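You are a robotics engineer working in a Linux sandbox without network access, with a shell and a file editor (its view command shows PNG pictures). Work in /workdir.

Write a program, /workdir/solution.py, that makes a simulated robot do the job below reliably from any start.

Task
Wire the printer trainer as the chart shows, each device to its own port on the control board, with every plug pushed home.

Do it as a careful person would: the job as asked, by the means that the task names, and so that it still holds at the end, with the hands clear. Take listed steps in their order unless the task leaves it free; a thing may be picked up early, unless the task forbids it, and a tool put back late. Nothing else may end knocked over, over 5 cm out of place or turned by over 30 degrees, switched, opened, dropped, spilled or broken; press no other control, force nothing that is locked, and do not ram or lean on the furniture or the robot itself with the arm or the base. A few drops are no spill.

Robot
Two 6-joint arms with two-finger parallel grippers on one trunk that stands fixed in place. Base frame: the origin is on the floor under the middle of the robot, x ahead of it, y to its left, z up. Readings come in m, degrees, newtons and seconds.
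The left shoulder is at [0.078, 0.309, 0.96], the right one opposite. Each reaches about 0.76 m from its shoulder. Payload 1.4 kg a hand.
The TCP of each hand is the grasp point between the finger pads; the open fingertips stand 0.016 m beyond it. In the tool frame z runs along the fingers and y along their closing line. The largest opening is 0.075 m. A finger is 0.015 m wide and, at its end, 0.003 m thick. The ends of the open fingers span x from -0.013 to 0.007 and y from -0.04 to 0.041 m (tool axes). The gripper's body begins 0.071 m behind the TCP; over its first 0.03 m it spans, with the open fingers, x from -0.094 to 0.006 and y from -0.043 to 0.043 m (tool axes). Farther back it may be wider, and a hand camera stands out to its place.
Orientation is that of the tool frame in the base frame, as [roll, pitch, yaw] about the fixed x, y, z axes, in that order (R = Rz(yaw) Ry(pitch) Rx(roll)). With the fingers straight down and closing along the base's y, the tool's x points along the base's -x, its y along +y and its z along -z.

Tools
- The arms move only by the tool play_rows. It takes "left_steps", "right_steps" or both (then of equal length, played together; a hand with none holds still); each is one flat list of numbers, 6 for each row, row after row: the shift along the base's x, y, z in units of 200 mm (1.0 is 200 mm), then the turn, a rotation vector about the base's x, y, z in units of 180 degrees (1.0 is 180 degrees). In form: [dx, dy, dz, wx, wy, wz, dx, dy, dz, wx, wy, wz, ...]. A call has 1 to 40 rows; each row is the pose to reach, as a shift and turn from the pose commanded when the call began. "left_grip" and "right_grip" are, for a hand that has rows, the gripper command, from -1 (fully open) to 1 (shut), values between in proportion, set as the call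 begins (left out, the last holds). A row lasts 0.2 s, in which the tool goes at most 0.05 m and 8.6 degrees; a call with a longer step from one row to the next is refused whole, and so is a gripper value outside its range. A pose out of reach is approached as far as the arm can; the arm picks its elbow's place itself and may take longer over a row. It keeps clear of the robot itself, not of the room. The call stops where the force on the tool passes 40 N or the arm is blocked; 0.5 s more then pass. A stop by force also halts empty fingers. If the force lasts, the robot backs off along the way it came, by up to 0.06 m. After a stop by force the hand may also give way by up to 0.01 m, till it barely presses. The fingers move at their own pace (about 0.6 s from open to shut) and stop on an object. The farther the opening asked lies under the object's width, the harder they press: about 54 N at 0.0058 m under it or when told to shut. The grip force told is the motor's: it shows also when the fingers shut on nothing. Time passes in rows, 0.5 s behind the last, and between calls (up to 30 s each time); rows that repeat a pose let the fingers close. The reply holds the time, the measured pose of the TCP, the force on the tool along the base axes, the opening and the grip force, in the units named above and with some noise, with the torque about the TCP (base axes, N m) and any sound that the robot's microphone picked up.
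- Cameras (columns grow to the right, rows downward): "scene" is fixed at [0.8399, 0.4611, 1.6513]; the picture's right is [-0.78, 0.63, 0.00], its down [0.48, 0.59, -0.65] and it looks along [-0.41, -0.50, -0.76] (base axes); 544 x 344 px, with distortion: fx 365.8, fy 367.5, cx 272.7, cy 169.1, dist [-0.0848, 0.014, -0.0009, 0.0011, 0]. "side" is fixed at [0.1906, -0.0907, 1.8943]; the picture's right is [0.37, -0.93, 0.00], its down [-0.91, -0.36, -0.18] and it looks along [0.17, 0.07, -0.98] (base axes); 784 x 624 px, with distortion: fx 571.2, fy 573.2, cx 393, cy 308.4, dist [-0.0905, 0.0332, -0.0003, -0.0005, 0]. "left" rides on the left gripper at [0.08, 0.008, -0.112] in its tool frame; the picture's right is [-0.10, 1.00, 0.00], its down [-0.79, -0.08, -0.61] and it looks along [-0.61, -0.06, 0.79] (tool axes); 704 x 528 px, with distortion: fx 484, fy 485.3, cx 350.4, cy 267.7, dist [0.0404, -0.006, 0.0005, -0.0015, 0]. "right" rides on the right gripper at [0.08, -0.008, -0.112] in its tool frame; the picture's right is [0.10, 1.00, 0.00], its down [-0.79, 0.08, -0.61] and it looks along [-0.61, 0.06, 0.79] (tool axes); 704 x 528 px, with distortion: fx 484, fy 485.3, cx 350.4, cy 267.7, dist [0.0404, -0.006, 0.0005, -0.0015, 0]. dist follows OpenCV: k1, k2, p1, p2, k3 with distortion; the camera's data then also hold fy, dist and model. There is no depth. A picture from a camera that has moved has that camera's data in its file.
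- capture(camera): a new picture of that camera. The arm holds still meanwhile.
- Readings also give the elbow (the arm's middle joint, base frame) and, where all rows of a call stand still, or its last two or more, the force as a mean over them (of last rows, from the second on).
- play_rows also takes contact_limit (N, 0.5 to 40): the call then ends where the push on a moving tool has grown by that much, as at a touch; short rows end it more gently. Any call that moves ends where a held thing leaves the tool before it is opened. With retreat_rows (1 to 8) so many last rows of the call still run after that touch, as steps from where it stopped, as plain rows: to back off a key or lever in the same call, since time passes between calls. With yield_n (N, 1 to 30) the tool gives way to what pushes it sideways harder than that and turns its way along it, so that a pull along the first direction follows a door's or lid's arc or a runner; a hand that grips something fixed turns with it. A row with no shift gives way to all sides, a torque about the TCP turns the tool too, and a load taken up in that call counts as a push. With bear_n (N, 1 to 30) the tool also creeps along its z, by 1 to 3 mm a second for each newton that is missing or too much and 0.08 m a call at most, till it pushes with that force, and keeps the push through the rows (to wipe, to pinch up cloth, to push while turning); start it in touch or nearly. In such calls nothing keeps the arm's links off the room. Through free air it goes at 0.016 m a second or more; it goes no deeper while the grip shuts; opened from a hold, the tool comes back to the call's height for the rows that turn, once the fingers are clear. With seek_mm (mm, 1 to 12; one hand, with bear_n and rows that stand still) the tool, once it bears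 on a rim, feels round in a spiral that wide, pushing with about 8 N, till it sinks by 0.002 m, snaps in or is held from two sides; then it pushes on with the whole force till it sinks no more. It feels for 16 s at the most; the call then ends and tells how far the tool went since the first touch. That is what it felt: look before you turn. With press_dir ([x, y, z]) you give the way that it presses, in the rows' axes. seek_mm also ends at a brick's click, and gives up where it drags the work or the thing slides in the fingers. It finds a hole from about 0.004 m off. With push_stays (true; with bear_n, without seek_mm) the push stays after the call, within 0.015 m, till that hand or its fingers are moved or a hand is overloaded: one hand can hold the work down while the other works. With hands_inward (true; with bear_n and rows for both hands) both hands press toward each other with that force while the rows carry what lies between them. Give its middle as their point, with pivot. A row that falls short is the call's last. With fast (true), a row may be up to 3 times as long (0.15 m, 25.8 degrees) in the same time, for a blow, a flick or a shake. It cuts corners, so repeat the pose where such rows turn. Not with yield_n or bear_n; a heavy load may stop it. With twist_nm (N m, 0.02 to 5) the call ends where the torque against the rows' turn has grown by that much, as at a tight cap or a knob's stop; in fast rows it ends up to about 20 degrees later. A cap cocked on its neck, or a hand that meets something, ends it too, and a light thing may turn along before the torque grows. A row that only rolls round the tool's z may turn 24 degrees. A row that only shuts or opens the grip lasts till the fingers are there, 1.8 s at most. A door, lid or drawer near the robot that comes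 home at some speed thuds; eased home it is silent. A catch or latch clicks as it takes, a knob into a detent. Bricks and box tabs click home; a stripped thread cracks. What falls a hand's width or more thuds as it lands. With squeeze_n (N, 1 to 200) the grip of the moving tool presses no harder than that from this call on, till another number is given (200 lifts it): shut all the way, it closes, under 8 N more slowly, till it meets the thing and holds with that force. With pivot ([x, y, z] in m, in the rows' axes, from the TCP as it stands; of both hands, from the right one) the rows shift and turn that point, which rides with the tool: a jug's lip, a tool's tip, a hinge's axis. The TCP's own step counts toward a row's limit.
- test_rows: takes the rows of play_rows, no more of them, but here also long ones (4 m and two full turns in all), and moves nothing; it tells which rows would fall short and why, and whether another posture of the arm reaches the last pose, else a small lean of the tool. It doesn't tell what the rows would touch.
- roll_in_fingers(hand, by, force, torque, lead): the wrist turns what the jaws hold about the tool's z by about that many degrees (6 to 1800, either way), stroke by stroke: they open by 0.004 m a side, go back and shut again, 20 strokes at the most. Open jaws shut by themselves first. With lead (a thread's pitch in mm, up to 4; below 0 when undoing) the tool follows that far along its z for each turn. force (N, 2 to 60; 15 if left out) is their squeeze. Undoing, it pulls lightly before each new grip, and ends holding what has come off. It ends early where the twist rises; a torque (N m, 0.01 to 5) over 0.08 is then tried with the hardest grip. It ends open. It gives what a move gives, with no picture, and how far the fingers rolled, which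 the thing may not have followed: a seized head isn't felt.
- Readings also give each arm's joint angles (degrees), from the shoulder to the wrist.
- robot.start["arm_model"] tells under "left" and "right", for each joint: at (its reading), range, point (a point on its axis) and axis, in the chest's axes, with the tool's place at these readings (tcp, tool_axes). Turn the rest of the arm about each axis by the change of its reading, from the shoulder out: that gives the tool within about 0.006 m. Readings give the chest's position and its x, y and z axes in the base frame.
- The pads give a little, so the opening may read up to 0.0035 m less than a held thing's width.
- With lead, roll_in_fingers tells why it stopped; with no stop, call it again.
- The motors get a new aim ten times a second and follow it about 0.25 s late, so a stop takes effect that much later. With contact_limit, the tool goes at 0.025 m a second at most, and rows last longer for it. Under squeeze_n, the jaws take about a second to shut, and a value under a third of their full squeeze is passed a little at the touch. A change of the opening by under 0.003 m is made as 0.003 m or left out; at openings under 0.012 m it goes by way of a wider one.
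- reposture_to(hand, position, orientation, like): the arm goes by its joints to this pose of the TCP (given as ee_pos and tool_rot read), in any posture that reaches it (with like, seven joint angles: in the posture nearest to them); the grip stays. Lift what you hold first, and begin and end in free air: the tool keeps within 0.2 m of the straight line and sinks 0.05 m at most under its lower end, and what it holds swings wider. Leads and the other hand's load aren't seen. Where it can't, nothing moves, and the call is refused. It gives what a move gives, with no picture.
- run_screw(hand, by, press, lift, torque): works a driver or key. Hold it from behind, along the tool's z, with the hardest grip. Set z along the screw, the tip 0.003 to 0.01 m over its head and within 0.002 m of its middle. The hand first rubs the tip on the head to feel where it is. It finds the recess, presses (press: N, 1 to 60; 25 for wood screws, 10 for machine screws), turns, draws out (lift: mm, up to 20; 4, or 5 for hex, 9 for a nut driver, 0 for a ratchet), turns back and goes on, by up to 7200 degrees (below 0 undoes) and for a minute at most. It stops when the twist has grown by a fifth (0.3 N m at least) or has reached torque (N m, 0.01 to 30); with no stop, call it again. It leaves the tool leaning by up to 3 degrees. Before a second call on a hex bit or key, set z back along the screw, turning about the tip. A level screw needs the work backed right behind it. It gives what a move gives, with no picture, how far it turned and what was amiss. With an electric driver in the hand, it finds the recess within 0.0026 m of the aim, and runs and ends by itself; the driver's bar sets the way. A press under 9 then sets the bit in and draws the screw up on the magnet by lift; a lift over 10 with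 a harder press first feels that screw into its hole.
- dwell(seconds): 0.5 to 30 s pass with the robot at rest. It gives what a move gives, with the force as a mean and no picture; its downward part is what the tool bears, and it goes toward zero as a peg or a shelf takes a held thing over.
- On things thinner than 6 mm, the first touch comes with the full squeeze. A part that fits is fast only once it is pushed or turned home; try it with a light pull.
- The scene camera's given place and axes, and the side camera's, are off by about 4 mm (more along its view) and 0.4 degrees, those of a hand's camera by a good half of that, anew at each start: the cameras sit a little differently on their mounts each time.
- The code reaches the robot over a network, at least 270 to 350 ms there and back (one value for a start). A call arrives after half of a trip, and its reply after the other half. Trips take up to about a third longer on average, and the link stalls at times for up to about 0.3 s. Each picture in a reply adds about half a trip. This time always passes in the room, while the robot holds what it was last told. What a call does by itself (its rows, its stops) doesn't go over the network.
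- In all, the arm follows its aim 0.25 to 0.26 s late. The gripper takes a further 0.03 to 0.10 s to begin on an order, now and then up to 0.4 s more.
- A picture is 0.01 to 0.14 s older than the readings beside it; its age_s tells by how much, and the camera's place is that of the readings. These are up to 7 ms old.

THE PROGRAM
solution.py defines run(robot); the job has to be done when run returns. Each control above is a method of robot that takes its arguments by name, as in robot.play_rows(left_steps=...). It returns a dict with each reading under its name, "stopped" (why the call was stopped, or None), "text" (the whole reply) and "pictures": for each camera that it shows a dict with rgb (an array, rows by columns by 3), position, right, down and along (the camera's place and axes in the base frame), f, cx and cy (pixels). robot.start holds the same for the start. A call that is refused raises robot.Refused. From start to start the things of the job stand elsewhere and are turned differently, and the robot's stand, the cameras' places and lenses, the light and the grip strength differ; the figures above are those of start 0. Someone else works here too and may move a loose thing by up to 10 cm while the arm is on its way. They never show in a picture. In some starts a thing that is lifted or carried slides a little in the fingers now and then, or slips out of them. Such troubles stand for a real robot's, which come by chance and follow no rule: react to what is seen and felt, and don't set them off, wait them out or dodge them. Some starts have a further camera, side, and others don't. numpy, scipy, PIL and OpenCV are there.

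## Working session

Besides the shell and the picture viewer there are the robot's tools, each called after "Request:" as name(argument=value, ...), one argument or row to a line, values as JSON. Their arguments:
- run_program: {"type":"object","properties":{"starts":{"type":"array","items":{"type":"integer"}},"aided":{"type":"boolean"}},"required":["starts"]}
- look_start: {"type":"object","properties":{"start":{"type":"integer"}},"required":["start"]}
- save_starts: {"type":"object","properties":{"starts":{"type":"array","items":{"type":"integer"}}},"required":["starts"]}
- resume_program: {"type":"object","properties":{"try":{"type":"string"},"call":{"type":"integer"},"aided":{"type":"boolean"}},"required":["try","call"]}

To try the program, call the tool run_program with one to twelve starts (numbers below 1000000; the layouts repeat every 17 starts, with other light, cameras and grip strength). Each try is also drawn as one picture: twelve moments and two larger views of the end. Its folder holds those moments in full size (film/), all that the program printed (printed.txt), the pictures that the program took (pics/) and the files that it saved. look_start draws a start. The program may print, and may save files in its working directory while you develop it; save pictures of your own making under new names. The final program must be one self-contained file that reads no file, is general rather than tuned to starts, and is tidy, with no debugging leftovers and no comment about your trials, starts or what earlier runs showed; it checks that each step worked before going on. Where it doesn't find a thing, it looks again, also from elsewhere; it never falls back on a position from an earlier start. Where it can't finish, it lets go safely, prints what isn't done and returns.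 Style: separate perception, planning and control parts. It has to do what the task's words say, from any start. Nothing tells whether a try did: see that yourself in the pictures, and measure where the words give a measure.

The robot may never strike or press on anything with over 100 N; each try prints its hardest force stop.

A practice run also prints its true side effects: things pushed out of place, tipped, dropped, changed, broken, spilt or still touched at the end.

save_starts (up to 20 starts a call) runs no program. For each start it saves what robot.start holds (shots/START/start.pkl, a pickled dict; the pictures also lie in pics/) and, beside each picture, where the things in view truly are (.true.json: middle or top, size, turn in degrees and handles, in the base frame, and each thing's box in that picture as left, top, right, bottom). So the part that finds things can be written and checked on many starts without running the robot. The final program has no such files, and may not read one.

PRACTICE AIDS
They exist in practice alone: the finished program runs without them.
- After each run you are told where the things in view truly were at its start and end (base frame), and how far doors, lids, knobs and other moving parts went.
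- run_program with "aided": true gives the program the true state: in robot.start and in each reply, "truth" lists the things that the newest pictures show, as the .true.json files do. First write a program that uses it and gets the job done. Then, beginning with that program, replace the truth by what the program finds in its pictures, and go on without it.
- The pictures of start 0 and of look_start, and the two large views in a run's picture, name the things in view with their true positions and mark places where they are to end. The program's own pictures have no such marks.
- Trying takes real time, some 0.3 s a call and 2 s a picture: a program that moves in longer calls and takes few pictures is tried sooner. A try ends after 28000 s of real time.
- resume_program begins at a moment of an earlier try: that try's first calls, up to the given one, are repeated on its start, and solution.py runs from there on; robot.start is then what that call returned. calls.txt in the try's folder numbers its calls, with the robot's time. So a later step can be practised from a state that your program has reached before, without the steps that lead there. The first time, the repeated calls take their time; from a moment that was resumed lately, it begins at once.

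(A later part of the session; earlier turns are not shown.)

```bash
cd /workdir; cat src/g_task.py
```

```text
# ========================================================================================== TASK

MOST_ROUNDS = 90


def bell(points, middle, width):
    """A normal density over the table."""
    return np.exp(-0.5 * (norm((points - middle)[:, :2], axis=1) / width) ** 2) / width ** 2


def wiggle(pushes, across):
    """Forces that push down while they circle."""
    return np.outer(pushes, -UP) + across * level(np.arange(len(pushes)) * np.pi / 3)


def times_at(plug, places):
    """How many of the places are that of the plug."""
    return sum(norm(plug.middle() - place) < 12 * MM for place in places)


class Job:
    """Wires the trainer, one plug a round, with one arm at a time."""

    def __init__(self, robot):
        self.robot, self.scene = robot, Scene()
        self.arms = [Arm(robot, hand) for hand in ('right', 'left')]
        self.arm = None  # the one at work
        self.hold = None  # what it holds
        self.sights = []  # the pictures of this round
        self.before = []  # the loose plugs as they lay when a lead was begun
        self.spent = []  # tool poses from which nothing came since the last plug went home
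        self.phantoms = []  # places where a plug seemed to be and was not
        self.sought = []  # places of the plugs that were gone for since then
        self.layouts = []  # spots where the free end of this lead has been let down
        self.wide = False  # whether the last of these was far aside
        self.awkward = False  # whether this lead bends away from the robot
        self.fruitless = 0  # rounds since a plug last went home
        self.checked = False  # whether it is known which sockets hold a plug

    # ------------------------------------------------------------------------------------ getting about

    def relief(self, without=None):
        return self.scene.relief([plug for plug in self.scene.loose if plug is not without])

    def room(self):
        """The working arm's room; it has less to spare than is kept when planning ahead."""
        return Room(self.arm.calibration, self.relief(), 1.5 * DEG)

    def use(self, arm):
        if arm is not self.arm:
            self.park()
            self.arm = arm

    def park(self):
        """Draws the working arm back to its own side."""
        if self.arm is not None:
            side, room = 1 if self.arm.hand == 'left' else -1, self.room()
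            postures = grid(side * np.arange(50, -21, -5), [-5], [85], [84], [90], [-20 * side]) * DEG
            free = (room.clearance(self.arm.calibration.tool(postures), FULL_OPENING) > 0) & room.arm_clear(postures)
            self.arm.travel(room.relief, postures[free.argmax()], FREE_HEIGHT, hold=0)
            self.arm = None

    def look(self):
        return self.arm.look(self.scene, self.hold)

    def view(self, spots, earlier, arms=None, facing=UP):
        """Takes the picture that tells most of these spots."""
        relief, plans = self.relief(), []
        for arm in arms or self.arms:
            posture, worth = plan_view(Room(arm.calibration, relief), arm.blank, spots, earlier, arm.q, facing)
            plans.append((worth * (1 if arm is self.arm else 0.6), arm, posture))
        worth, arm, posture = max(plans, key=lambda plan: plan[0])
        if worth == 0:
            raise Setback('no camera can be brought to bear')
        self.use(arm)
        arm.travel(relief, posture, FREE_HEIGHT)
        if abs(arm.gap - LOOKING_GAP) > 3 * MM:
            arm.jaws(LOOKING_GAP)
        if any('pop' in other.heard for other in self.arms):
            raise Setback('a plug has come out')
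        return self.look()

    def bring(self, tool):
        """Carries the held plug to a tool pose, and comes down on it from above."""
        arm = self.arm
        change = offset(tool, arm.tool())
        if norm(change[:2]) < 35 * MM and norm(change[3:]) < 30 * DEG:
            arm.rise(max(change[2], 0) + 8 * MM, hold=0)
            arm.line(shifted(tool, (max(-change[2], 0) + 8 * MM) * UP), hold=0)
        else:
            arm.travel(self.relief(), shifted(tool, 16 * MM * UP), CARRYING_HEIGHT, hold=0)
        arm.line(tool, 5 * MM)
        arm.relax()

    def crowding(self, points):
        return crowding(self.sights, points)

    # ------------------------------------------------------------------------------------ finding things

    def locate_trainer(self):
        views = [View(picture) for picture in self.robot.start['pictures'].values()]
        for arm, inward in itertools.product(self.arms, (0.3, 0.7, 1.1)):
            if find_trainer(views) is None:
                home, side = arm.q, 1 if arm.hand == 'left' else -1
                arm.follow([np.array([-side * inward, 0, 1.3, 1.3, np.pi / 2, 0])])
                views.append(arm.capture())
                arm.follow([home])
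        trainer = find_trainer(views)
        if trainer is None:
            raise Setback('the trainer was not found')
        for arm in self.arms:
            arm.calibration = Calibration(arm.kinematics, trainer, arm.mount)

    def calibrate(self, arm):
        """Looks at the trainer from several sides, so that the arm learns where it truly is."""
        spots, sights = np.array([socket.mouth + 8 * MM * UP for socket in self.scene.sockets]), []
        while arm.calibration.pictures < 4:
            if len(sights) == 10:
                raise Setback(f'the {arm.hand} camera does not make out the trainer')
            sights.append(self.view(spots, sights, [arm]))
        return [sight for sight in sights if sight.view.registered][1:]

    def locate_chart(self):
        spots, sights = grid([0.19, 0.26], np.linspace(-0.2, 0.2, 9), [0.05]), []
        scene, known = self.scene, self.scene.chart
        for _ in range(4):
            sights.append(self.view(spots, sights, facing=-level(0.0)))
            scene.chart = find_chart(sights)
            if scene.chart is not None:
                return
            scene.chart = known

    def check_sockets(self):
        for _ in range(6):
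            unseen = [socket.mouth for socket in self.scene.sockets
                      if len(showing_best(self.sights, socket.mouth + 10 * MM * UP)) < 2]
            if unseen:
                self.sights.append(self.view(unseen + 30 * MM * UP, self.sights))
        for socket in self.scene.sockets:
            self.check_socket(socket)
        self.checked = True

    def check_socket(self, socket, most=2.2 * MM):
        """Sees whether a socket holds a plug, and one with no wider gap under its shoulder than the most.

        What is not as believed is looked at all round.
        """
        quality, gap, side = fit_seated(socket, self.sights)
        for count in range(5):
            if quality > 0.25 and gap < (1.1 + 0.15 * count) * MM if socket.filled else quality < 0:
                break
            spots = Plug(socket.colour, seated(socket)).solid() + 6 * MM * UP
            self.sights.append(self.view(spots, self.sights, facing=unit(level(2.4 * count) + 0.6 * UP)))
            quality, gap, side = fit_seated(socket, self.sights)
        socket.filled = bool(quality > (0.05 if socket.filled else 0.2))
        socket.proud = bool(socket.filled and gap > most)
        if socket.proud and not socket.snags:
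            socket.raised, socket.sweeps = side, 0

    def note_plugs(self, colour, places, relief):
        """Finds the loose plugs of a colour in this round's pictures, and forgets those that are gone."""
        open_sockets = sum(not socket.filled and socket.colour == colour for socket in self.scene.sockets)
        plugs = find_plugs(colour, self.sights, places, relief, open_sockets)
        for plug in plugs:
            plug.quality *= 0.5 ** times_at(plug, self.phantoms)

        def settled(old):
            return (any(norm(old.middle() - plug.middle()) < 12 * MM for plug in plugs)
                    or len(showing_best(self.sights, old.middle())) > 1 and norm(places - old.middle(), axis=1).min() < 8 * MM)

        self.scene.loose = [old for old in self.scene.loose if old.colour != colour or not settled(old)] + plugs
        return plugs

    def first_survey(self):
        relief = self.scene.relief()
        places = resting_places(relief, np.array([-0.22, -0.42]), np.array([0.24, 0.42]), 22 * MM)
        for side in (1, -1):
            spots = grid(np.linspace(-0.17, 0.17, 12), side * np.linspace(0.22, 0.31, 4), [8 * MM])
            for _ in range(3):
                self.sights.append(self.view(spots, self.sights))
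        for colour in COLOURS:
            self.note_plugs(colour, places, relief)

    def prior(self, places, socket, anchor):
        """How likely each place is for the plug that goes into a socket."""
        if anchor is not None:
            left = socket.mouth if anchor.free_end is None else anchor.free_end
            return bell(places, anchor.mouth, 0.11) + 2 * bell(places, left, 0.04)
        known = sorted((plug for plug in self.scene.loose if plug.colour == socket.colour),
                       key=lambda plug: norm(plug.middle() - socket.mouth))
        known = [plug for plug in known if norm(plug.middle() - known[0].middle()) < 0.2]
        return 0.15 * bell(places, 0 * UP, 0.3) + sum(
            bell(places, plug.middle(), 0.12 if times_at(plug, self.sought) else 0.03) / len(known) for plug in known)

    def search(self, socket, anchor):
        """Looks round for plugs that may go into the socket; with an anchor, for the other end of its lead.

        A lone plug that was gone for in vain does not end the search, for its lead's other end may lie better.
        """
        colour, relief, self.sights = socket.colour, self.scene.relief(), []
        places, most = resting_places(relief, *TABLE, 45 * MM), 12
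        if anchor is not None:
            places, most = places[norm(places - anchor.mouth, axis=1) < CABLE_LENGTH - 0.03], 7
        prior, votes, focus = self.prior(places, socket, anchor), np.zeros(len(places)), None
        for count in range(1, most + 1):
            spots = focus.solid() + 6 * MM * UP if focus else draw_spots(places, prior * np.exp(np.clip(4 * votes, -3, 4)))
            self.sights.append(self.view(spots, self.sights))
            votes += blob_votes(self.sights[-1], colour, places)
            if count > 1:
                plugs = self.note_plugs(colour, places, relief)
                plugs = plugs if anchor is None else self.mates(anchor, plugs, relief, count)
                sure = [plug for plug in plugs if plug.quality > (1.3 if count < 0.7 * most else 0.8)
                        and len(showing_best(self.sights, plug.middle())) > 1]
                if sure and (anchor is not None or len(sure) > 1 or not times_at(sure[0], self.sought)):
                    break
                focus = next((plug for plug in plugs if plug not in sure and focus is None), None)
        return sure

    def mates(self, anchor, plugs, relief, views):
        """The plug that is the other end of the lead in the anchor socket, if it can be told yet.

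        Where only one such lead is begun, a mistake shows when the last one is lifted: a plug is pulled out.
        """
        fills = [port.filled + device.filled for port, device in self.scene.connections if port.colour == anchor.colour]
        if not plugs or sum(fills) == 2 * len(fills) - 1:
            return plugs[:1]
        odds = mate_odds(anchor, plugs, self.before, self.sights, relief)
        best, second = np.sort(np.r_[odds, -1])[:-3:-1]
        return [plugs[odds.argmax()]] if best - second > 6.5 - 0.4 * views * (fills.count(1) == 1) and best > 1 else []

    # ------------------------------------------------------------------------------------ handling a plug

    def bias(self, tools):
        """Cost of trying again what has not worked."""
        return sum(1.5 * np.exp(-(norm(tools[:, :3, 3] - other[:3, 3], axis=1) / 0.025) ** 2
                                - (norm(tools[:, :3, :3] - other[:3, :3], axis=(1, 2)) / 0.6) ** 2) for other in self.spent)

    def choose_move(self, plugs, sockets, anchor, pullable):
        """The cheapest way for either arm to get on: (arm, plug, grasp or rake); with no plug, the pullable socket's is meant."""
        relief, options = self.scene.relief(), []
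        for colour in COLOURS:
            if plugs and colour != plugs[0].colour:
                places = [resting_places(relief, plug.middle() - 0.06, plug.middle() + 0.06, 30 * MM) for plug in plugs]
                self.note_plugs(colour, np.concatenate(places), relief)
        for plug, arm in itertools.product(plugs, self.arms):
            course = Trail(plug.frame, plug.colour, self.sights, relief, 0.22).course()
            plug.bend, course = lead_bend(plug, self.scene.loose, course) * (anchor is None), course[:21]
            grasp, raking = self.best_grasp(arm, plug, course, sockets, anchor, self.bias), relaying_cost(plug, sockets) + 4
            options.append((arm, plug, grasp))
            if anchor is None and (grasp is None or grasp.cost > raking):
                rake = plan_rake(Room(arm.calibration, self.relief(plug)), course, self.bias)
                options.append((arm, plug, rake and replace(rake, cost=raking + rake.cost)))
        if pullable is not None:
            pullable.filled = False
            relief, pullable.filled = self.relief(), True
            grasps = [plan_unplugging(Room(arm.calibration, relief, 1.5 * DEG), pullable, self.crowding, self.bias)
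                      for arm in self.arms]
            cost = 10.5 - self.fruitless + len(self.layouts) + 3 * self.awkward
            options += [(arm, None, replace(grasp, cost=cost + 0.3 * grasp.cost)) for arm, grasp in zip(self.arms, grasps)]
        options = [option for option in options if option[2] is not None and np.isfinite(option[2].cost)]
        if not options:
            raise Setback('no hand can get at the plug' if plugs else f'no loose {sockets[0].colour} plug was found')
        return min(options, key=lambda option: option[2].cost + 0.3 * (option[0] is not self.arm)
                   + (option[1] is not None and times_at(option[1], self.sought)))

    def best_grasp(self, arm, plug, course, sockets, anchor, bias):
        """A grasp by the plug's body or, failing that, by its cable's course."""
        room, rest = Room(arm.calibration, self.relief(plug)), [sight.without([plug]) for sight in self.sights]
        outlook, best = Outlook(room, plug, sockets, anchor), None
        for cable in (None, *cable_stretches(course)):
            grasp = plan_grasp(room, plug, course, outlook, lambda points: crowding(rest, points), bias, cable)
            if grasp is not None and (best is None or grasp.cost < best.cost):
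                best = grasp
            if best is not None and best.cost < outlook.relaying + 3:
                break
        return best

    def rake(self, rake):
        arm = self.arm
        self.spent.append(rake.tools[0])
        arm.travel(self.relief(), shifted(rake.tools[0], 20 * MM * UP), FREE_HEIGHT, opening=0)
< truncated lines 284-403 >
...ding, self.bias)
        if not np.isfinite(cost):
            raise Setback('there is no wall to tip the plug against')
        self.spent.append(wall.against(self.hold, self.hold.angle))
        self.bring(shifted(self.spent[-1], wall.normal * 9 * MM + 3 * MM * UP))
        self.inspect(self.look())
        felt = self.feel(replace(wall, spot=wall.spot - min(tries, 2) * 0.8 * MM * UP))
        if felt is not None:
            arm.jaws(0, 1, 4)
            try:
                self.swivel(felt, angle - max(tries - 1, 0) * 3 * DEG)
            finally:
                arm.jaws(0)
        arm.line(shifted(arm.tool(), wall.normal * 10 * MM + 8 * MM * UP))
        self.inspect(self.look())

    def feel(self, wall):
        """Moves the plug's lip up to a wall; gives the wall as it was felt, or None if it was missed."""
        arm, hold = self.arm, self.hold
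        goal, lip = wall.against(hold, hold.angle), hold.lip(hold.angle)
        apart, force = np.array([[9, 9, 5, 0, 0, 0], [0, 0, 0, 1, 2.5, 3]])
        arm.shove(shifted(goal, np.outer(apart, wall.normal) * MM), lip, np.outer(force, -wall.normal))
        apart = wall.apart(arm.tool(), hold, hold.angle)[0]
        arm.unload()
        return replace(wall, spot=wall.spot + apart * wall.normal) if abs(apart) < 9 * MM else None

    def swivel(self, wall, goal):
        """Pushes the lightly held plug's lip against the wall, stroke by stroke, till the plug is at an angle.

        Each stroke slides the lip up the wall, which helps the plug round.  The wrist is a soft spring:
        what a stroke falls short tells how much force was missing.
        """
        arm, hold, angle, force = self.arm, self.hold, self.hold.angle, 2.2
        angles = np.arange(angle + 12 * DEG, goal - 25 * DEG, -DEG)
        lifts, pushes = np.array([[-1, -1, -1, -0.3, 0.4, 1], [0, 0, 1, 1, 1, 1]])
        high = np.clip(carry(arm.tool(), [hold.lip(angle)])[0, 2] - wall.spot[2], -2 * MM, 4 * MM) + 2 * MM
        for _ in range(10):
            steps = np.linspace(angle, max(angle - 12 * DEG, goal + 4 * DEG), 4)[[0, 0, 0, 1, 2, 3]]
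            crept = 2 * MM * ramp(hold.angle - angle, 5 * DEG, 30 * DEG)  # into the fingers
            tools = shifted(wall.against(hold, steps), np.outer(lifts * wall.slide - high - crept, UP))
            arm.shove(tools, hold.lip(angle), np.outer(pushes, -force * wall.normal))
            angle = angles[abs(wall.apart(arm.tool(), hold, angles)).argmin()]
            self.hold = hold.turned(angle)
            if angle < goal + 10 * DEG:
                break
            force = np.clip(force + WRIST_RATE * 18 * MM * (angle - steps[-1]), 1, 5.5)
            over = carry(arm.tool(), [hold.lip(angle)])[0, 2] - wall.spot[2] - wall.slide + crept
            high = np.clip(high + 0.7 * (over + 1.5 * MM), -5 * MM, 7 * MM)

    def insert(self, sockets, anchor):
        """Tries to push the plug home; gives the socket that it went into, or None if it has to be tipped anew."""
        arm, room, missed, laid = self.arm, self.room(), [], None
        most = max(SEATING_RANGE[1], plan_tipping(room, self.hold, sockets, arm.tool()[:3, 3])[2] + 8 * DEG)
        for _ in range(8):
            if not self.hold.gauged and self.hold.angle < most + 2 * DEG:
                self.gauge(anchor)
            if self.hold.angle < SEATING_RANGE[0]:
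                raise Setback('the plug is tipped too far to be seen well')
            cost, entry = plan_seat(room, self.hold, sockets, arm.tool()[:3, 3], missed[1:])
            if self.hold.angle > most + 4 * DEG * bool(missed) or not np.isfinite(cost):
                return None
            socket, seat, over = entry.socket, entry.seat, shifted(entry.landing, 5 * MM * UP)
            if anchor is None and laid is None:
                sockets, laid = [socket], self.lay_out(socket, over)
            if len(missed) > 1 or socket.snags:
                self.sweep(socket, seat)
            self.bring(over)
            self.inspect(self.look())
            if not self.hold.gauged:
                continue
            entered = False
            arm.hears('snap')
            with suppress(Setback):
                entered = self.enter(Entry(self.hold, socket, seat, entry.side))
                if entered:
                    self.push_home(socket)
            arm.unload()
            if arm.hears('snap'):
                socket.free_end = laid
                return socket
            missed.append(seat)
            self.hold.gauged = entered and len(missed) % 2 == 1
        raise Setback('the plug does not go in')

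    def takers(self, sockets, start, sideways=False):
        """The rooms of the arms that could get a plug into one of the sockets."""
        aimed, relief = pinched(sockets[0].colour, 75 * DEG, sideways), self.relief()
        rooms = [Room(arm.calibration, relief) for arm in self.arms]
        return [room for room in rooms if np.isfinite(plan_tipping(room, aimed, sockets, start)[0])]

    def lay_out(self, port, tool):
        """Lifts the lead till its other end hangs free, and lets that down on the bare table; gives the spot."""
        arm, device = self.arm, dict(self.scene.connections)[port]
        self.wide = not (self.wide if self.layouts else self.hold.bend)
        path, spot = plan_layout(self.room(), arm.posture(tool), self.takers([device], port.mouth), device,
                                 self.wide, self.layouts, self.crowding)
        self.layouts, self.awkward = self.layouts + [spot], bool(bends_away(self.hold, tool))
        arm.travel(self.relief(), path[0], HANGING_HEIGHT, hold=5)
        arm.follow(path[1:], hold=0)
        return spot

    def sweep(self, socket, seat):
        """Brushes the nose over a mouth, to clear it of any cable."""
        ends = plan_sweep(self.room(), self.hold, socket, seat)
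        socket.sweeps += 1
        if ends is not None:
            self.bring(ends[0])
            self.arm.shove(nudged(ends[0], np.outer(np.arange(1, 8) / 7, offset(ends[1], ends[0]))), PINCH, 0 * UP)

    def enter(self, entry):
        """Sets the nose's corner into the mouth, draws it into the hole's corner and stands the plug up there.

        Once the nose has met one wall, the push against that is eased so that it can slide along to the other.
        """
        arm = self.arm
        landing, corner = (carry(tool, [entry.corner])[0] for tool in (entry.landing, entry.tools[0]))
        arm.lower(entry.corner, landing, 0.8 * MM, 0.3 * DEG)
        touching, shares = arm.q, np.ones(2)
        for forces in ([0, 0, 0, 1, 2, 2.7, 3], [3, 4, 4.7, 5], [5, 5, 5]):
            arm.press(touching, entry.corner, np.outer(forces, shares @ entry.ways) - 1.3 * UP)
            off = carry(arm.tool(), [entry.corner])[0] - corner
            short = -entry.ways @ off
            if short.max() < 1.3 * MM or abs(off).max() > 9 * MM:
                break
            shares = 1 - 0.7 * ramp(short.max() - short, 0, 1.5 * MM)
        if abs(off).max() > 7 * MM:
            return False
        tools = shifted(entry.tools[1:], off - np.outer(np.linspace(1, 3.5, 6), MM * UP))
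        arm.shove(tools, entry.corner, np.outer(np.linspace(2.6, 1, 6), entry.ways.sum(0)) - 5 * UP)
        return abs(self.tip_from(entry.socket)[:2]).max() < 5.5 * MM

    def tip_from(self, socket):
        return carry(self.arm.tool(), [self.hold.tip()])[0] - socket.mouth

    def push_home(self, socket):
        """Presses the plug down until it snaps; if need be once more, after letting it settle in looser fingers."""
        arm = self.arm
        if self.bear_down(socket):
            arm.play(arm.q, hold=2)
            arm.jaws(0, 1, 4)
            try:
                arm.press(arm.q, self.hold.tip(), wiggle([2] * 7, 2))
            finally:
                arm.jaws(0)
            self.bear_down(socket)

    def bear_down(self, socket):
        """Presses ever harder with a wiggle; tells whether the plug is left stuck in the hole."""
        arm = self.arm
        touching, sunk = arm.q, self.tip_from(socket)[2]
        with suppress(Setback):  # a stop on force is as good an end of a push as any
            for pushes in ([5, 7, 8, 9, 10, 11, 12], [14, 16, 16], [18, 20, 20], [22, 24, 24], [26, 28, 28], [12, 3]):
                arm.press(touching, self.hold.tip(), wiggle(pushes, 2 * (pushes[-1] > 3)))
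                off = self.tip_from(socket)
                if 'snap' in arm.heard or abs(off[:2]).max() > 4 * MM + 0.2 * MM * pushes[-1] or off[2] < sunk - 14 * MM:
                    return False
        off = self.tip_from(socket)
        return 'snap' not in arm.heard and abs(off[:2]).max() < 4.5 * MM and off[2] < max(sunk - 0.8 * MM, -1 * MM)

    def let_go(self, opening):
        self.hold = None
        self.arm.jaws(opening)
        self.arm.rise(0.035, 10 * MM, hold=0)

    def lay_down(self, sockets, anchor):
        """Lays the held plug where it can be taken well next time."""
        arm, room, hold = self.arm, self.room(), self.hold
        start = arm.tool()[:3, 3]
        tool = plan_rest(room, hold, start, self.takers(sockets, start, hold.sideways), sockets, anchor, self.crowding, self.bias)
        if tool is not None and arm.gap > 1.5 * MM:
            self.spent.append(tool)
            with suppress(Setback):
                arm.travel(room.relief, shifted(tool, 8 * MM * UP), CARRYING_HEIGHT)
                arm.sink(11 * MM)
            arm.unload()
        self.scene.loose.append(Plug(hold.colour, arm.tool() @ hold.frame()))
        if anchor is not None:
            anchor.free_end = self.scene.loose[-1].middle()
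        self.let_go(plug_width(hold.colour) + 10 * MM)
        arm.jaws(8 * MM, 10, 5)
        wedged = arm.gap > 10 * MM
        if wedged:
            with suppress(Setback):
                arm.sink(0.035)
        self.let_go(45 * MM if wedged else 18 * MM)

    # ------------------------------------------------------------------------------------ the rounds

    def free_ports(self, colour):
        return [port for port, device in self.scene.connections if port.colour == colour and not (port.filled or device.filled)]

    def next_task(self):
        """The sockets that the next plug may go into, and the socket that holds its lead's other end, if any."""
        for pair in self.scene.connections:
            for socket, other in (pair, pair[::-1]):
                if socket.proud and socket.snags < 4:
                    return [socket], other if other.filled else None
        begun = [sorted(pair, key=lambda socket: socket.filled) for pair in self.scene.connections
                 if pair[0].filled != pair[1].filled]
        if begun:
            empty, anchor = min(begun, key=lambda pair: pair[1].free_end is None)
            return [empty], anchor
        return next(filter(None, map(self.free_ports, COLOURS)), []), None

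    def round(self, sockets, anchor):
        """Gets a plug into the hand, and pushes it home or else lays it down somewhere better.

        A plug that stands proud is pulled out and seated again.  So is the first plug of a lead whose free end
        cannot be found or reached, which lays the lead out anew.
        """
        colour, proud = sockets[0].colour, sockets[0].proud
        sockets[0].snags += proud
        if anchor is None and colour != 'black':
            self.locate_chart()
        plugs, pullable = ([], sockets[0]) if proud else (self.search(sockets[0], anchor), anchor)
        arm, plug, move = self.choose_move(plugs, sockets, anchor, pullable)
        self.fruitless += 1
        if anchor is None or plug is None:
            self.before = [other for other in self.scene.loose if other.colour == colour and other not in plugs[:bool(anchor)]]
        else:
            anchor.free_end = plug.middle()
        if plug is not None:
            self.sought.append(plug.middle())
        self.use(arm)
        if isinstance(move, Rake):
            return self.rake(move)
        self.spent.append(move.tool)
        try:
            if plug is not None:
                taken = self.take(*self.approach(plug, move, sockets, anchor))
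            elif proud:
                taken = self.unplug(pullable, move)
            else:
                sockets, anchor = self.free_ports(colour) + [pair[0] for pair in self.scene.connections if anchor in pair], None
                taken = self.unplug(pullable, move)
                if self.awkward or len(self.layouts) > 2:
                    taken, self.layouts = False, []
            for tries in range(6 * taken):
                if tries:
                    self.pivot(sockets, anchor, tries - 1)
                socket = self.insert(sockets, anchor)
                if socket is not None:
                    return self.release(socket, anchor)
        finally:
            if self.hold is not None:
                self.lay_down(sockets, anchor)

    def release(self, socket, anchor):
        """Lets go of a plug that has snapped in, and sees whether it is home."""
        socket.filled, self.spent, self.sought, self.phantoms, self.fruitless = True, [], [], [], 0
        if anchor is not None:
            anchor.free_end, self.layouts = None, []
        self.let_go(max(self.arm.gap + 8 * MM, 18 * MM))
        self.sights = [self.look()]
        self.check_socket(socket, 1.9 * MM)
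        print(f'The plug in {socket.name} is {"home" if socket.filled and not socket.proud else "not home"}.')

    def prepare(self):
        self.sights = []
        for arm in self.arms:
            self.sights += self.calibrate(arm)
        self.locate_chart()
        self.check_sockets()
        self.first_survey()

    def work(self):
        self.locate_trainer()
        prepared = False
        for _ in range(MOST_ROUNDS):
            try:
                self.checked &= not any([arm.hears('pop') for arm in self.arms])
                if not prepared:
                    self.prepare()
                    prepared = True
                if not self.checked or not self.next_task()[0]:
                    self.sights = []
                    self.check_sockets()
                sockets, anchor = self.next_task()
                if not sockets:
                    return
                self.round(sockets, anchor)
            except (Setback, self.robot.Refused) as setback:
                print(f'Trying again, as {setback}.')

    def finish(self):
        if self.hold is not None:
            self.let_go(45 * MM)
        self.park()


def run(robot):
    job = Job(robot)
    for step in (job.work, job.finish):
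        try:
            step()
        except (Setback, robot.Refused) as setback:
            print(f'Stopped, as {setback}.')
    missing = [socket.name for socket in job.scene.sockets if not socket.filled or socket.proud]
    print('Not done: no plug is home in ' + ', '.join(missing) + '.' if missing else 'All plugs are home.')
```

View /workdir/runs/041_start91/film.png

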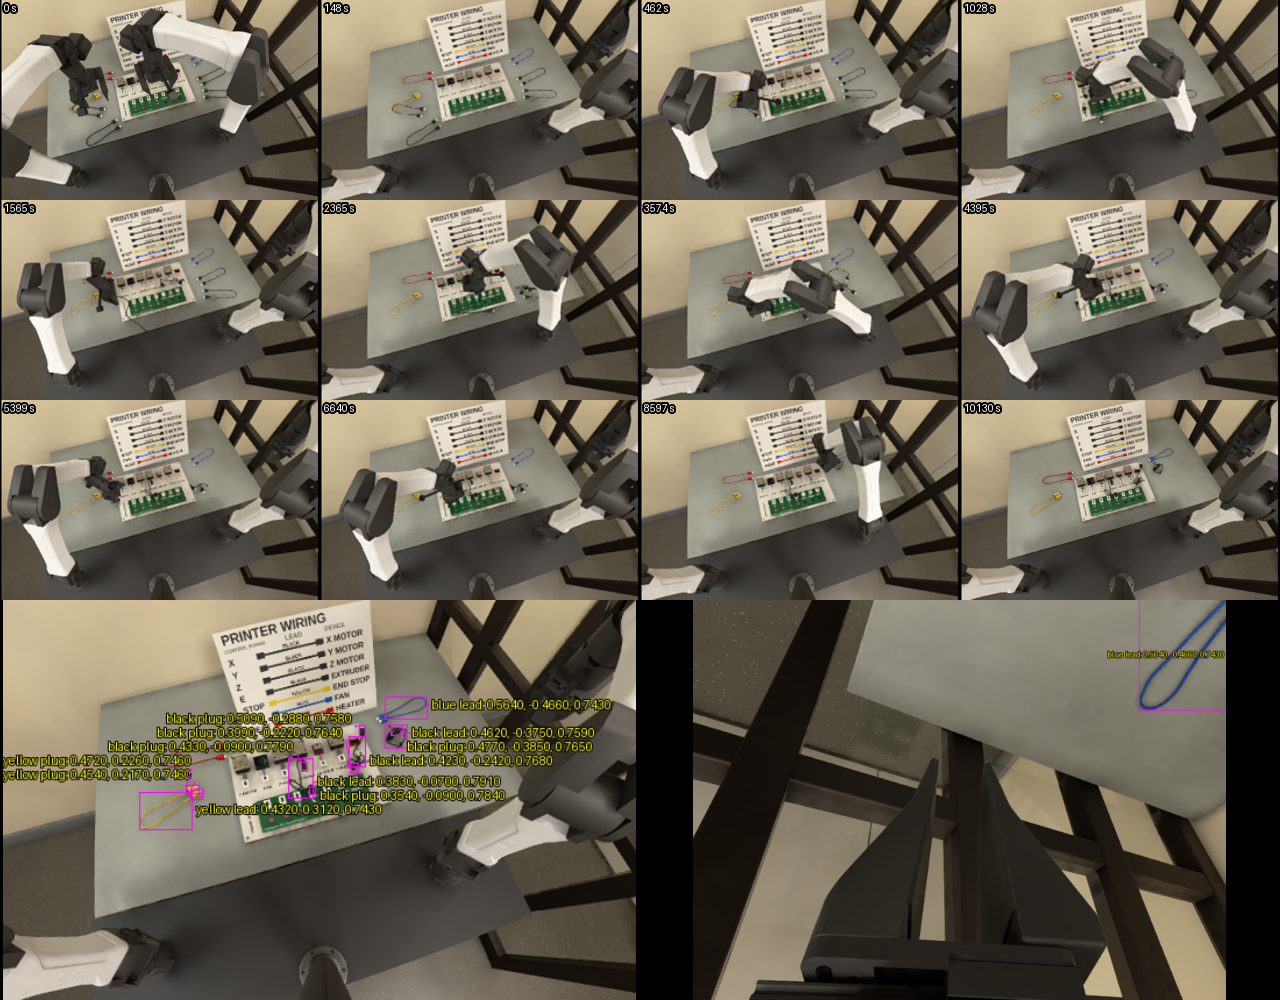

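View /workdir/runs/041_start84/film.png

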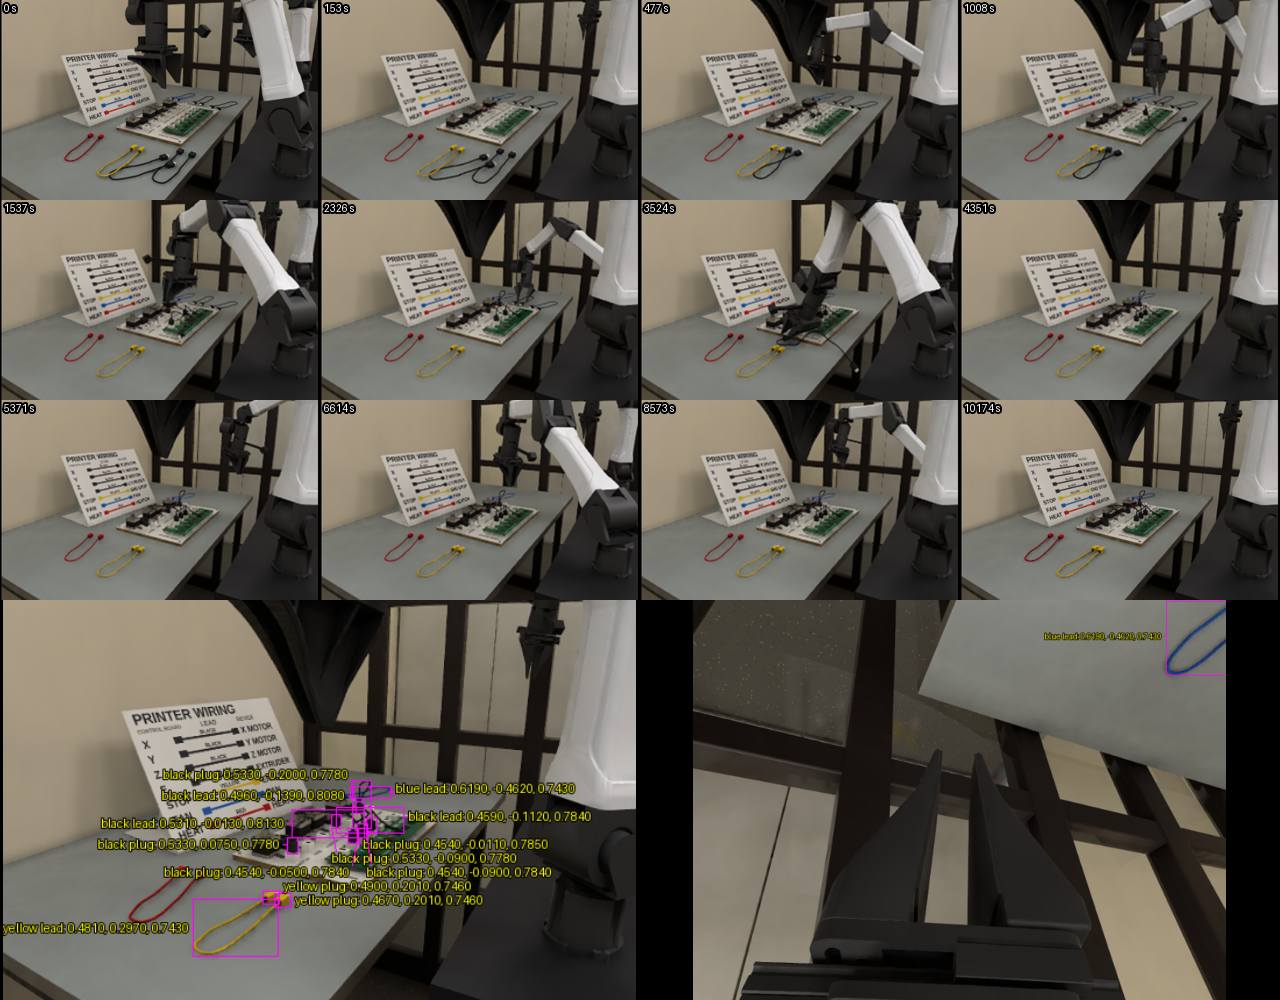

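```bash
cd /workdir; for s in 84 90 91 88; do echo "== $s"; wc -l runs/041_start$s/calls.txt; head -3 runs/041_start$s/calls.txt | cut -c1-300; grep -n -i -E "thud|stop" runs/041_start$s/calls.txt | cut -c1-260 | head -20; uniq -c runs/041_start$s/printed.txt | head -40; done; sed -n 284,403p src/g_task.py
```

```text
== 84
3112 runs/041_start84/calls.txt
1 5.4 s play_rows
2 6.5 s reposture_to
3 8.2 s play_rows
      1 The plug in port X is home.
      1 Trying again, as this hand cannot get the plug to its socket.
      1 The plug in port E is home.
      1 Trying again, as there is no wall to tip the plug against.
      1 The plug in port E is home.
      1 Trying again, as this hand cannot get the plug to its socket.
      1 Trying again, as there is no bare spot to gauge the plug on.
      1 The plug in EXTRUDER is home.
      1 The plug in port X is home.
      1 Trying again, as the fingers did not close on the plug.
      1 The plug in port X is home.
      1 Trying again, as this hand cannot get the plug to its socket.
      1 Trying again, as there is no wall to tip the plug against.
      1 Trying again, as the plug is not where it was seen.
      1 The plug in port Y is home.
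      1 Trying again, as the plug is too deep in the fingers.
      1 Trying again, as the plug is not where it was seen.
      1 The plug in Y MOTOR is home.
      1 The plug in port Z is home.
      1 Trying again, as this hand cannot get the plug to its socket.
      1 The plug in Z MOTOR is home.
      1 Trying again, as this hand cannot get the plug to its socket.
      1 Trying again, as a pose is out of reach.
      1 Trying again, as the plug could not be gauged.
      1 Trying again, as the plug is not where it was seen.
      1 Trying again, as this hand cannot get the plug to its socket.
     59 Trying again, as no loose black plug was found.
      1 Not done: no plug is home in port X, X MOTOR, port STOP, END STOP, port FAN, FAN, port HEAT, HEATER.
== 90
2773 runs/041_start90/calls.txt
1 4.1 s play_rows
2 5.1 s reposture_to
3 7.0 s play_rows
      1 Trying again, as the plug is tipped too far to be seen well.
      1 Trying again, as a pose is out of reach.
      1 The plug in port X is home.
      1 Trying again, as there is no wall to tip the plug against.
      1 Trying again, as the fingers did not close on the plug.
      1 The plug in X MOTOR is home.
      1 Trying again, as a pose is out of reach.
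      1 Trying again, as there is no wall to tip the plug against.
      1 Trying again, as a pose is out of reach.
      1 The plug in port E is home.
      1 The plug in EXTRUDER is home.
      1 The plug in port Z is home.
      2 Trying again, as this hand cannot get the plug to its socket.
      1 The plug in port Z is home.
      1 Trying again, as this hand cannot get the plug to its socket.
      1 The plug in Z MOTOR is home.
     70 Trying again, as no loose black plug was found.
      1 Not done: no plug is home in port Y, Y MOTOR, port STOP, END STOP, port FAN, FAN, port HEAT, HEATER.
== 91
4060 runs/041_start91/calls.txt
1 3.9 s play_rows
2 4.9 s reposture_to
3 6.7 s play_rows
      1 The plug in port X is home.
      1 The plug in X MOTOR is home.
      1 The plug in port Y is home.
      1 Trying again, as the fingers did not close on the plug.
      1 Trying again, as the plug does not sit well in the fingers.
      1 Trying again, as the plug does not go in.
      1 Trying again, as this hand cannot get the plug to its socket.
      1 Trying again, as the plug is too deep in the fingers.
      1 Trying again, as the plug does not sit well in the fingers.
      1 Trying again, as this hand cannot get the plug to its socket.
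      1 Trying again, as the plug is too deep in the fingers.
      1 Trying again, as the plug could not be gauged.
      1 Trying again, as the plug does not go in.
      2 Trying again, as this hand cannot get the plug to its socket.
      2 Trying again, as the plug has turned away.
      1 Trying again, as the plug is tipped too far to be seen well.
      1 Trying again, as the right arm was stopped.
      1 The plug in port E is home.
      1 The plug in EXTRUDER is home.
      1 Trying again, as the plug does not sit well in the fingers.
      1 Trying again, as this hand cannot get the plug to its socket.
      1 The plug in port X is home.
      1 Trying again, as the fingers did not close on the plug.
      1 Trying again, as the plug is not where it was seen.
      1 The plug in port X is home.
      1 Trying again, as the plug has slipped out.
      1 Trying again, as the plug is not where it was seen.
      3 The plug in port X is home.
      1 Trying again, as the left arm was stopped.
      1 Trying again, as the plug met no ground.
      2 The plug in port X is home.
     11 Trying again, as no loose black plug was found.
      1 The plug in port X is home.
      2 Trying again, as no loose black plug was found.
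      1 The plug in port X is home.
      6 Trying again, as no loose black plug was found.
      2 Trying again, as the fingers did not close on the plug.
      1 Trying again, as the plug is not where it was seen.
      1 Trying again, as the plug could not be gauged.
      1 Trying again, as the right arm was stopped.
== 88
3481 runs/041_start88/calls.txt
1 4.8 s play_rows
2 5.9 s reposture_to
3 7.7 s play_rows
      1 The plug in port X is home.
      1 The plug in X MOTOR is home.
      1 Trying again, as the plug does not sit well in the fingers.
      1 The plug in port Y is home.
      1 Trying again, as the plug keeps shifting.
      1 The plug in Y MOTOR is home.
      1 The plug in port E is home.
      1 The plug in EXTRUDER is home.
      1 The plug in port Z is home.
      2 Trying again, as the right arm is held back.
      1 The plug in Z MOTOR is home.
      1 The plug in port STOP is home.
      1 The plug in END STOP is home.
      1 The plug in port FAN is home.
      1 The plug in FAN is home.
      1 Trying again, as this hand cannot get the plug to its socket.
      1 The plug in port HEAT is home.
      1 The plug in port X is home.
      1 Trying again, as the plug is tipped too far to be seen well.
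      1 Trying again, as the plug does not sit well in the fingers.
      1 Trying again, as this hand cannot get the plug to its socket.
      1 The plug in HEATER is home.
      1 Trying again, as the plug has turned away.
      1 Trying again, as the right arm was stopped.
      1 Trying again, as the fingers did not close on the plug.
      1 The plug in port Z is home.
      1 Trying again, as the fingers did not close on the plug.
      9 Trying again, as no loose black plug was found.
      4 The plug in port Z is home.
      1 Trying again, as the fingers did not close on the plug.
      1 Trying again, as the right arm was stopped.
      1 The plug in port Z is home.
      1 The plug in Z MOTOR is home.
      1 Trying again, as the plug is too deep in the fingers.
      1 Trying again, as the fingers did not close on the plug.
      1 The plug in port Y is home.
      1 The plug in Y MOTOR is home.
      1 Trying again, as the fingers did not close on the plug.
      2 The plug in port E is home.
      1 Trying again, as the fingers did not close on the plug.
        arm.line(shifted(rake.tools[0], 4 * MM * UP), 6 * MM)
        try:
            arm.shove(rake.tools[np.r_[0, 0, 0:len(rake.tools)]], PINCH, -rake.push * UP)
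            arm.line(shifted(arm.tool(), (rake.tools[-3] - rake.tools[-1])[:3, 3] + 3 * MM * UP), hold=0)
        finally:
            arm.rise(0.04)

    def refind(self, plug, sight):
        """The plug in a picture from close by, where the hand may have pushed it by its cable."""
        sight = sight.without([other for other in self.scene.loose if other is not plug])
        seen, relief = realign_plug(plug, sight), self.relief(plug)
        if seen.quality > 0.45:
            return seen
        places = resting_places(relief, plug.middle() - 0.08, plug.middle() + 0.08, 30 * MM)
        found = [other for other in find_plugs(plug.colour, [sight], places, relief, 1) if other.quality > seen.quality + 0.2]
        if not found and seen.quality < 0.2:
            self.phantoms.append(plug.middle())
            raise Setback('the plug is not where it was seen')
        return found[0] if found else seen

    def approach(self, plug, grasp, sockets, anchor):
        """Brings the open fingers just over a plug, following it if it shifts; gives the plug and its grasp."""
        arm, room, height = self.arm, Room(self.arm.calibration, self.relief(plug)), 32 * MM
        arm.travel(room.relief, grasp.above(height), FREE_HEIGHT, opening=grasp.opening)
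        for _ in range(0 if grasp.by_cable else 7):
            arm.relax()
            seen, now = self.refind(plug, self.look()), arm.tool()
            self.scene.loose[self.scene.loose.index(plug)], seen.bend = seen, plug.bend
            plug, shift, turned = seen, seen.middle() - plug.middle(), not np.allclose(seen.frame[:3, :3], plug.frame[:3, :3])
            grasp.tool = shifted(grasp.tool, shift)
            if turned or abs(shift @ now[:3, 1]) > 6 * MM or room.clearance(grasp.tool, grasp.opening) < -3 * MM:
                grasp = self.best_grasp(arm, plug, plug_tail(plug.frame)[None], sockets, anchor,
                                        lambda tools: 2 * norm(tools[:, :3, :3] - now[:3, :3], axis=(1, 2)))
                if grasp is None or norm(offset(grasp.tool, now)[3:]) > 50 * DEG:
                    raise Setback('the plug has turned away')
                height = 22 * MM
                arm.line(shifted(now, max(grasp.tool[2, 3] + height - now[2, 3], 0) * UP), hold=0, opening=grasp.opening)
            elif height < 10 * MM and norm(shift) < 6 * MM:
                return plug, grasp
            else:
                height = 6 * MM
            arm.line(grasp.above(height), 6 * MM)
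        if not grasp.by_cable:
            raise Setback('the plug keeps shifting')
        arm.line(grasp.above(6 * MM), 6 * MM)
        return plug, grasp

    def take(self, plug, grasp, widest=FULL_OPENING):
        """Closes the fingers on a plug or its cable and lifts it; tells whether the hold may do for seating it."""
        arm = self.arm
        arm.lower(PINCH, carry(grasp.above(-1.5 * MM), [PINCH])[0], 1.3 * MM)
        arm.relax()
        arm.jaws(0, 20, 6)
        least, most = (1.5 * MM, 6 * MM) if grasp.by_cable else (10 * MM, np.hypot(plug_width(plug.colour), PLUG_THICKNESS))
        if not least < arm.gap < min(most, widest):
            arm.jaws(grasp.opening)
            raise Setback('the fingers did not close on the plug')
        self.hold = replace(grasp.hold, gauged=True)
        self.scene.loose = [other for other in self.scene.loose if other is not plug]
        arm.rise(0.035, opening=0, squeeze_n=200)
        if grasp.by_cable or self.hold.angle < 0:
            return False
        self.inspect(self.look())
        return True

    def unplug(self, socket, grasp):
        """Takes a seated plug out again; fingers that stay too far apart have caught a cable with it."""
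        arm = self.arm
        arm.travel(self.relief(), grasp.above(45 * MM), FREE_HEIGHT, opening=grasp.opening)
        arm.relax()
        self.look()
        arm.line(grasp.above(6 * MM), 6 * MM)
        socket.filled, socket.proud, socket.free_end, self.checked = False, False, None, False
        taken = self.take(Plug(socket.colour, seated(socket)), grasp, grasp.hold.width() + (0.6 + 0.2 * self.fruitless) * MM)
        self.checked = arm.hears('pop')
        return taken

    def inspect(self, sight, floor=None):
        """Sees how the plug sits in the fingers."""
        arm, hold = self.arm, self.hold
        if arm.gap < PLUG_THICKNESS - 4 * MM:
            raise Setback('the plug has slipped out')
        misfits = abs(arm.gap + PAD_GIVE - np.array([plug_width(hold.colour), PLUG_THICKNESS]))
        hold, quality = fit_hold(replace(hold, sideways=misfits.argmin() == 1), sight, floor)
        if quality < 26 or hold.angle < SEATING_RANGE[1] and misfits.min() > 1.2 * MM:
            raise Setback('the plug does not sit well in the fingers')
        self.hold = hold

    def gauge(self, anchor):
        """Sets the nose down on a bare spot, which tells how far the plug stands out of the fingers."""
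        arm = self.arm
        for _ in range(3):
            tool, floor = plan_touch(self.room(), self.hold, arm.tool(), anchor, self.crowding, self.bias)
            self.spent.append(tool)
            self.bring(shifted(tool, 8 * MM * UP))
            if not (arm.sink(carry(arm.tool(), [self.hold.tip()])[0, 2] - floor + 14 * MM) or arm.sink(16 * MM)):
                raise Setback('the plug met no ground')
            sight = self.look()
            arm.unload()
            if carry(sight.view.tool, finger_points(arm.gap, FINGERTIPS, 4))[:, 2].min() < floor + 1.5 * MM:
                raise Setback('the plug is too deep in the fingers')
            hold = self.hold
            self.inspect(sight, floor)
            if self.hold.middle[2] < FINGER[0, 0] + 8 * MM:
                return
            self.hold = replace(hold, gauged=False)  # it stood on something else
        raise Setback('the plug could not be gauged')

    def pivot(self, sockets, anchor, tries):
        """Tips the plug in the fingers by pushing its nose against a side of the trainer or of a motor."""
        arm, room = self.arm, self.room()
        cost, socket, angle = plan_tipping(room, self.hold, sockets, arm.tool()[:3, 3])
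        if not np.isfinite(cost) or not angle + 5 * DEG < self.hold.angle < 108 * DEG:
            self.scene.loose = [plug for plug in self.scene.loose if norm(plug.middle() - socket.mouth) > 0.06]  # may be gone
            raise Setback('this hand cannot get the plug to its socket')
        if not self.hold.gauged and self.hold.angle < 62 * DEG:
            self.gauge(anchor)
            if self.hold.angle < angle + 5 * DEG:
                return
        cost, wall = plan_pivot(room, self.hold, angle, arm.tool()[:3, 3], socket, anchor, self.crowding, self.bias)
```

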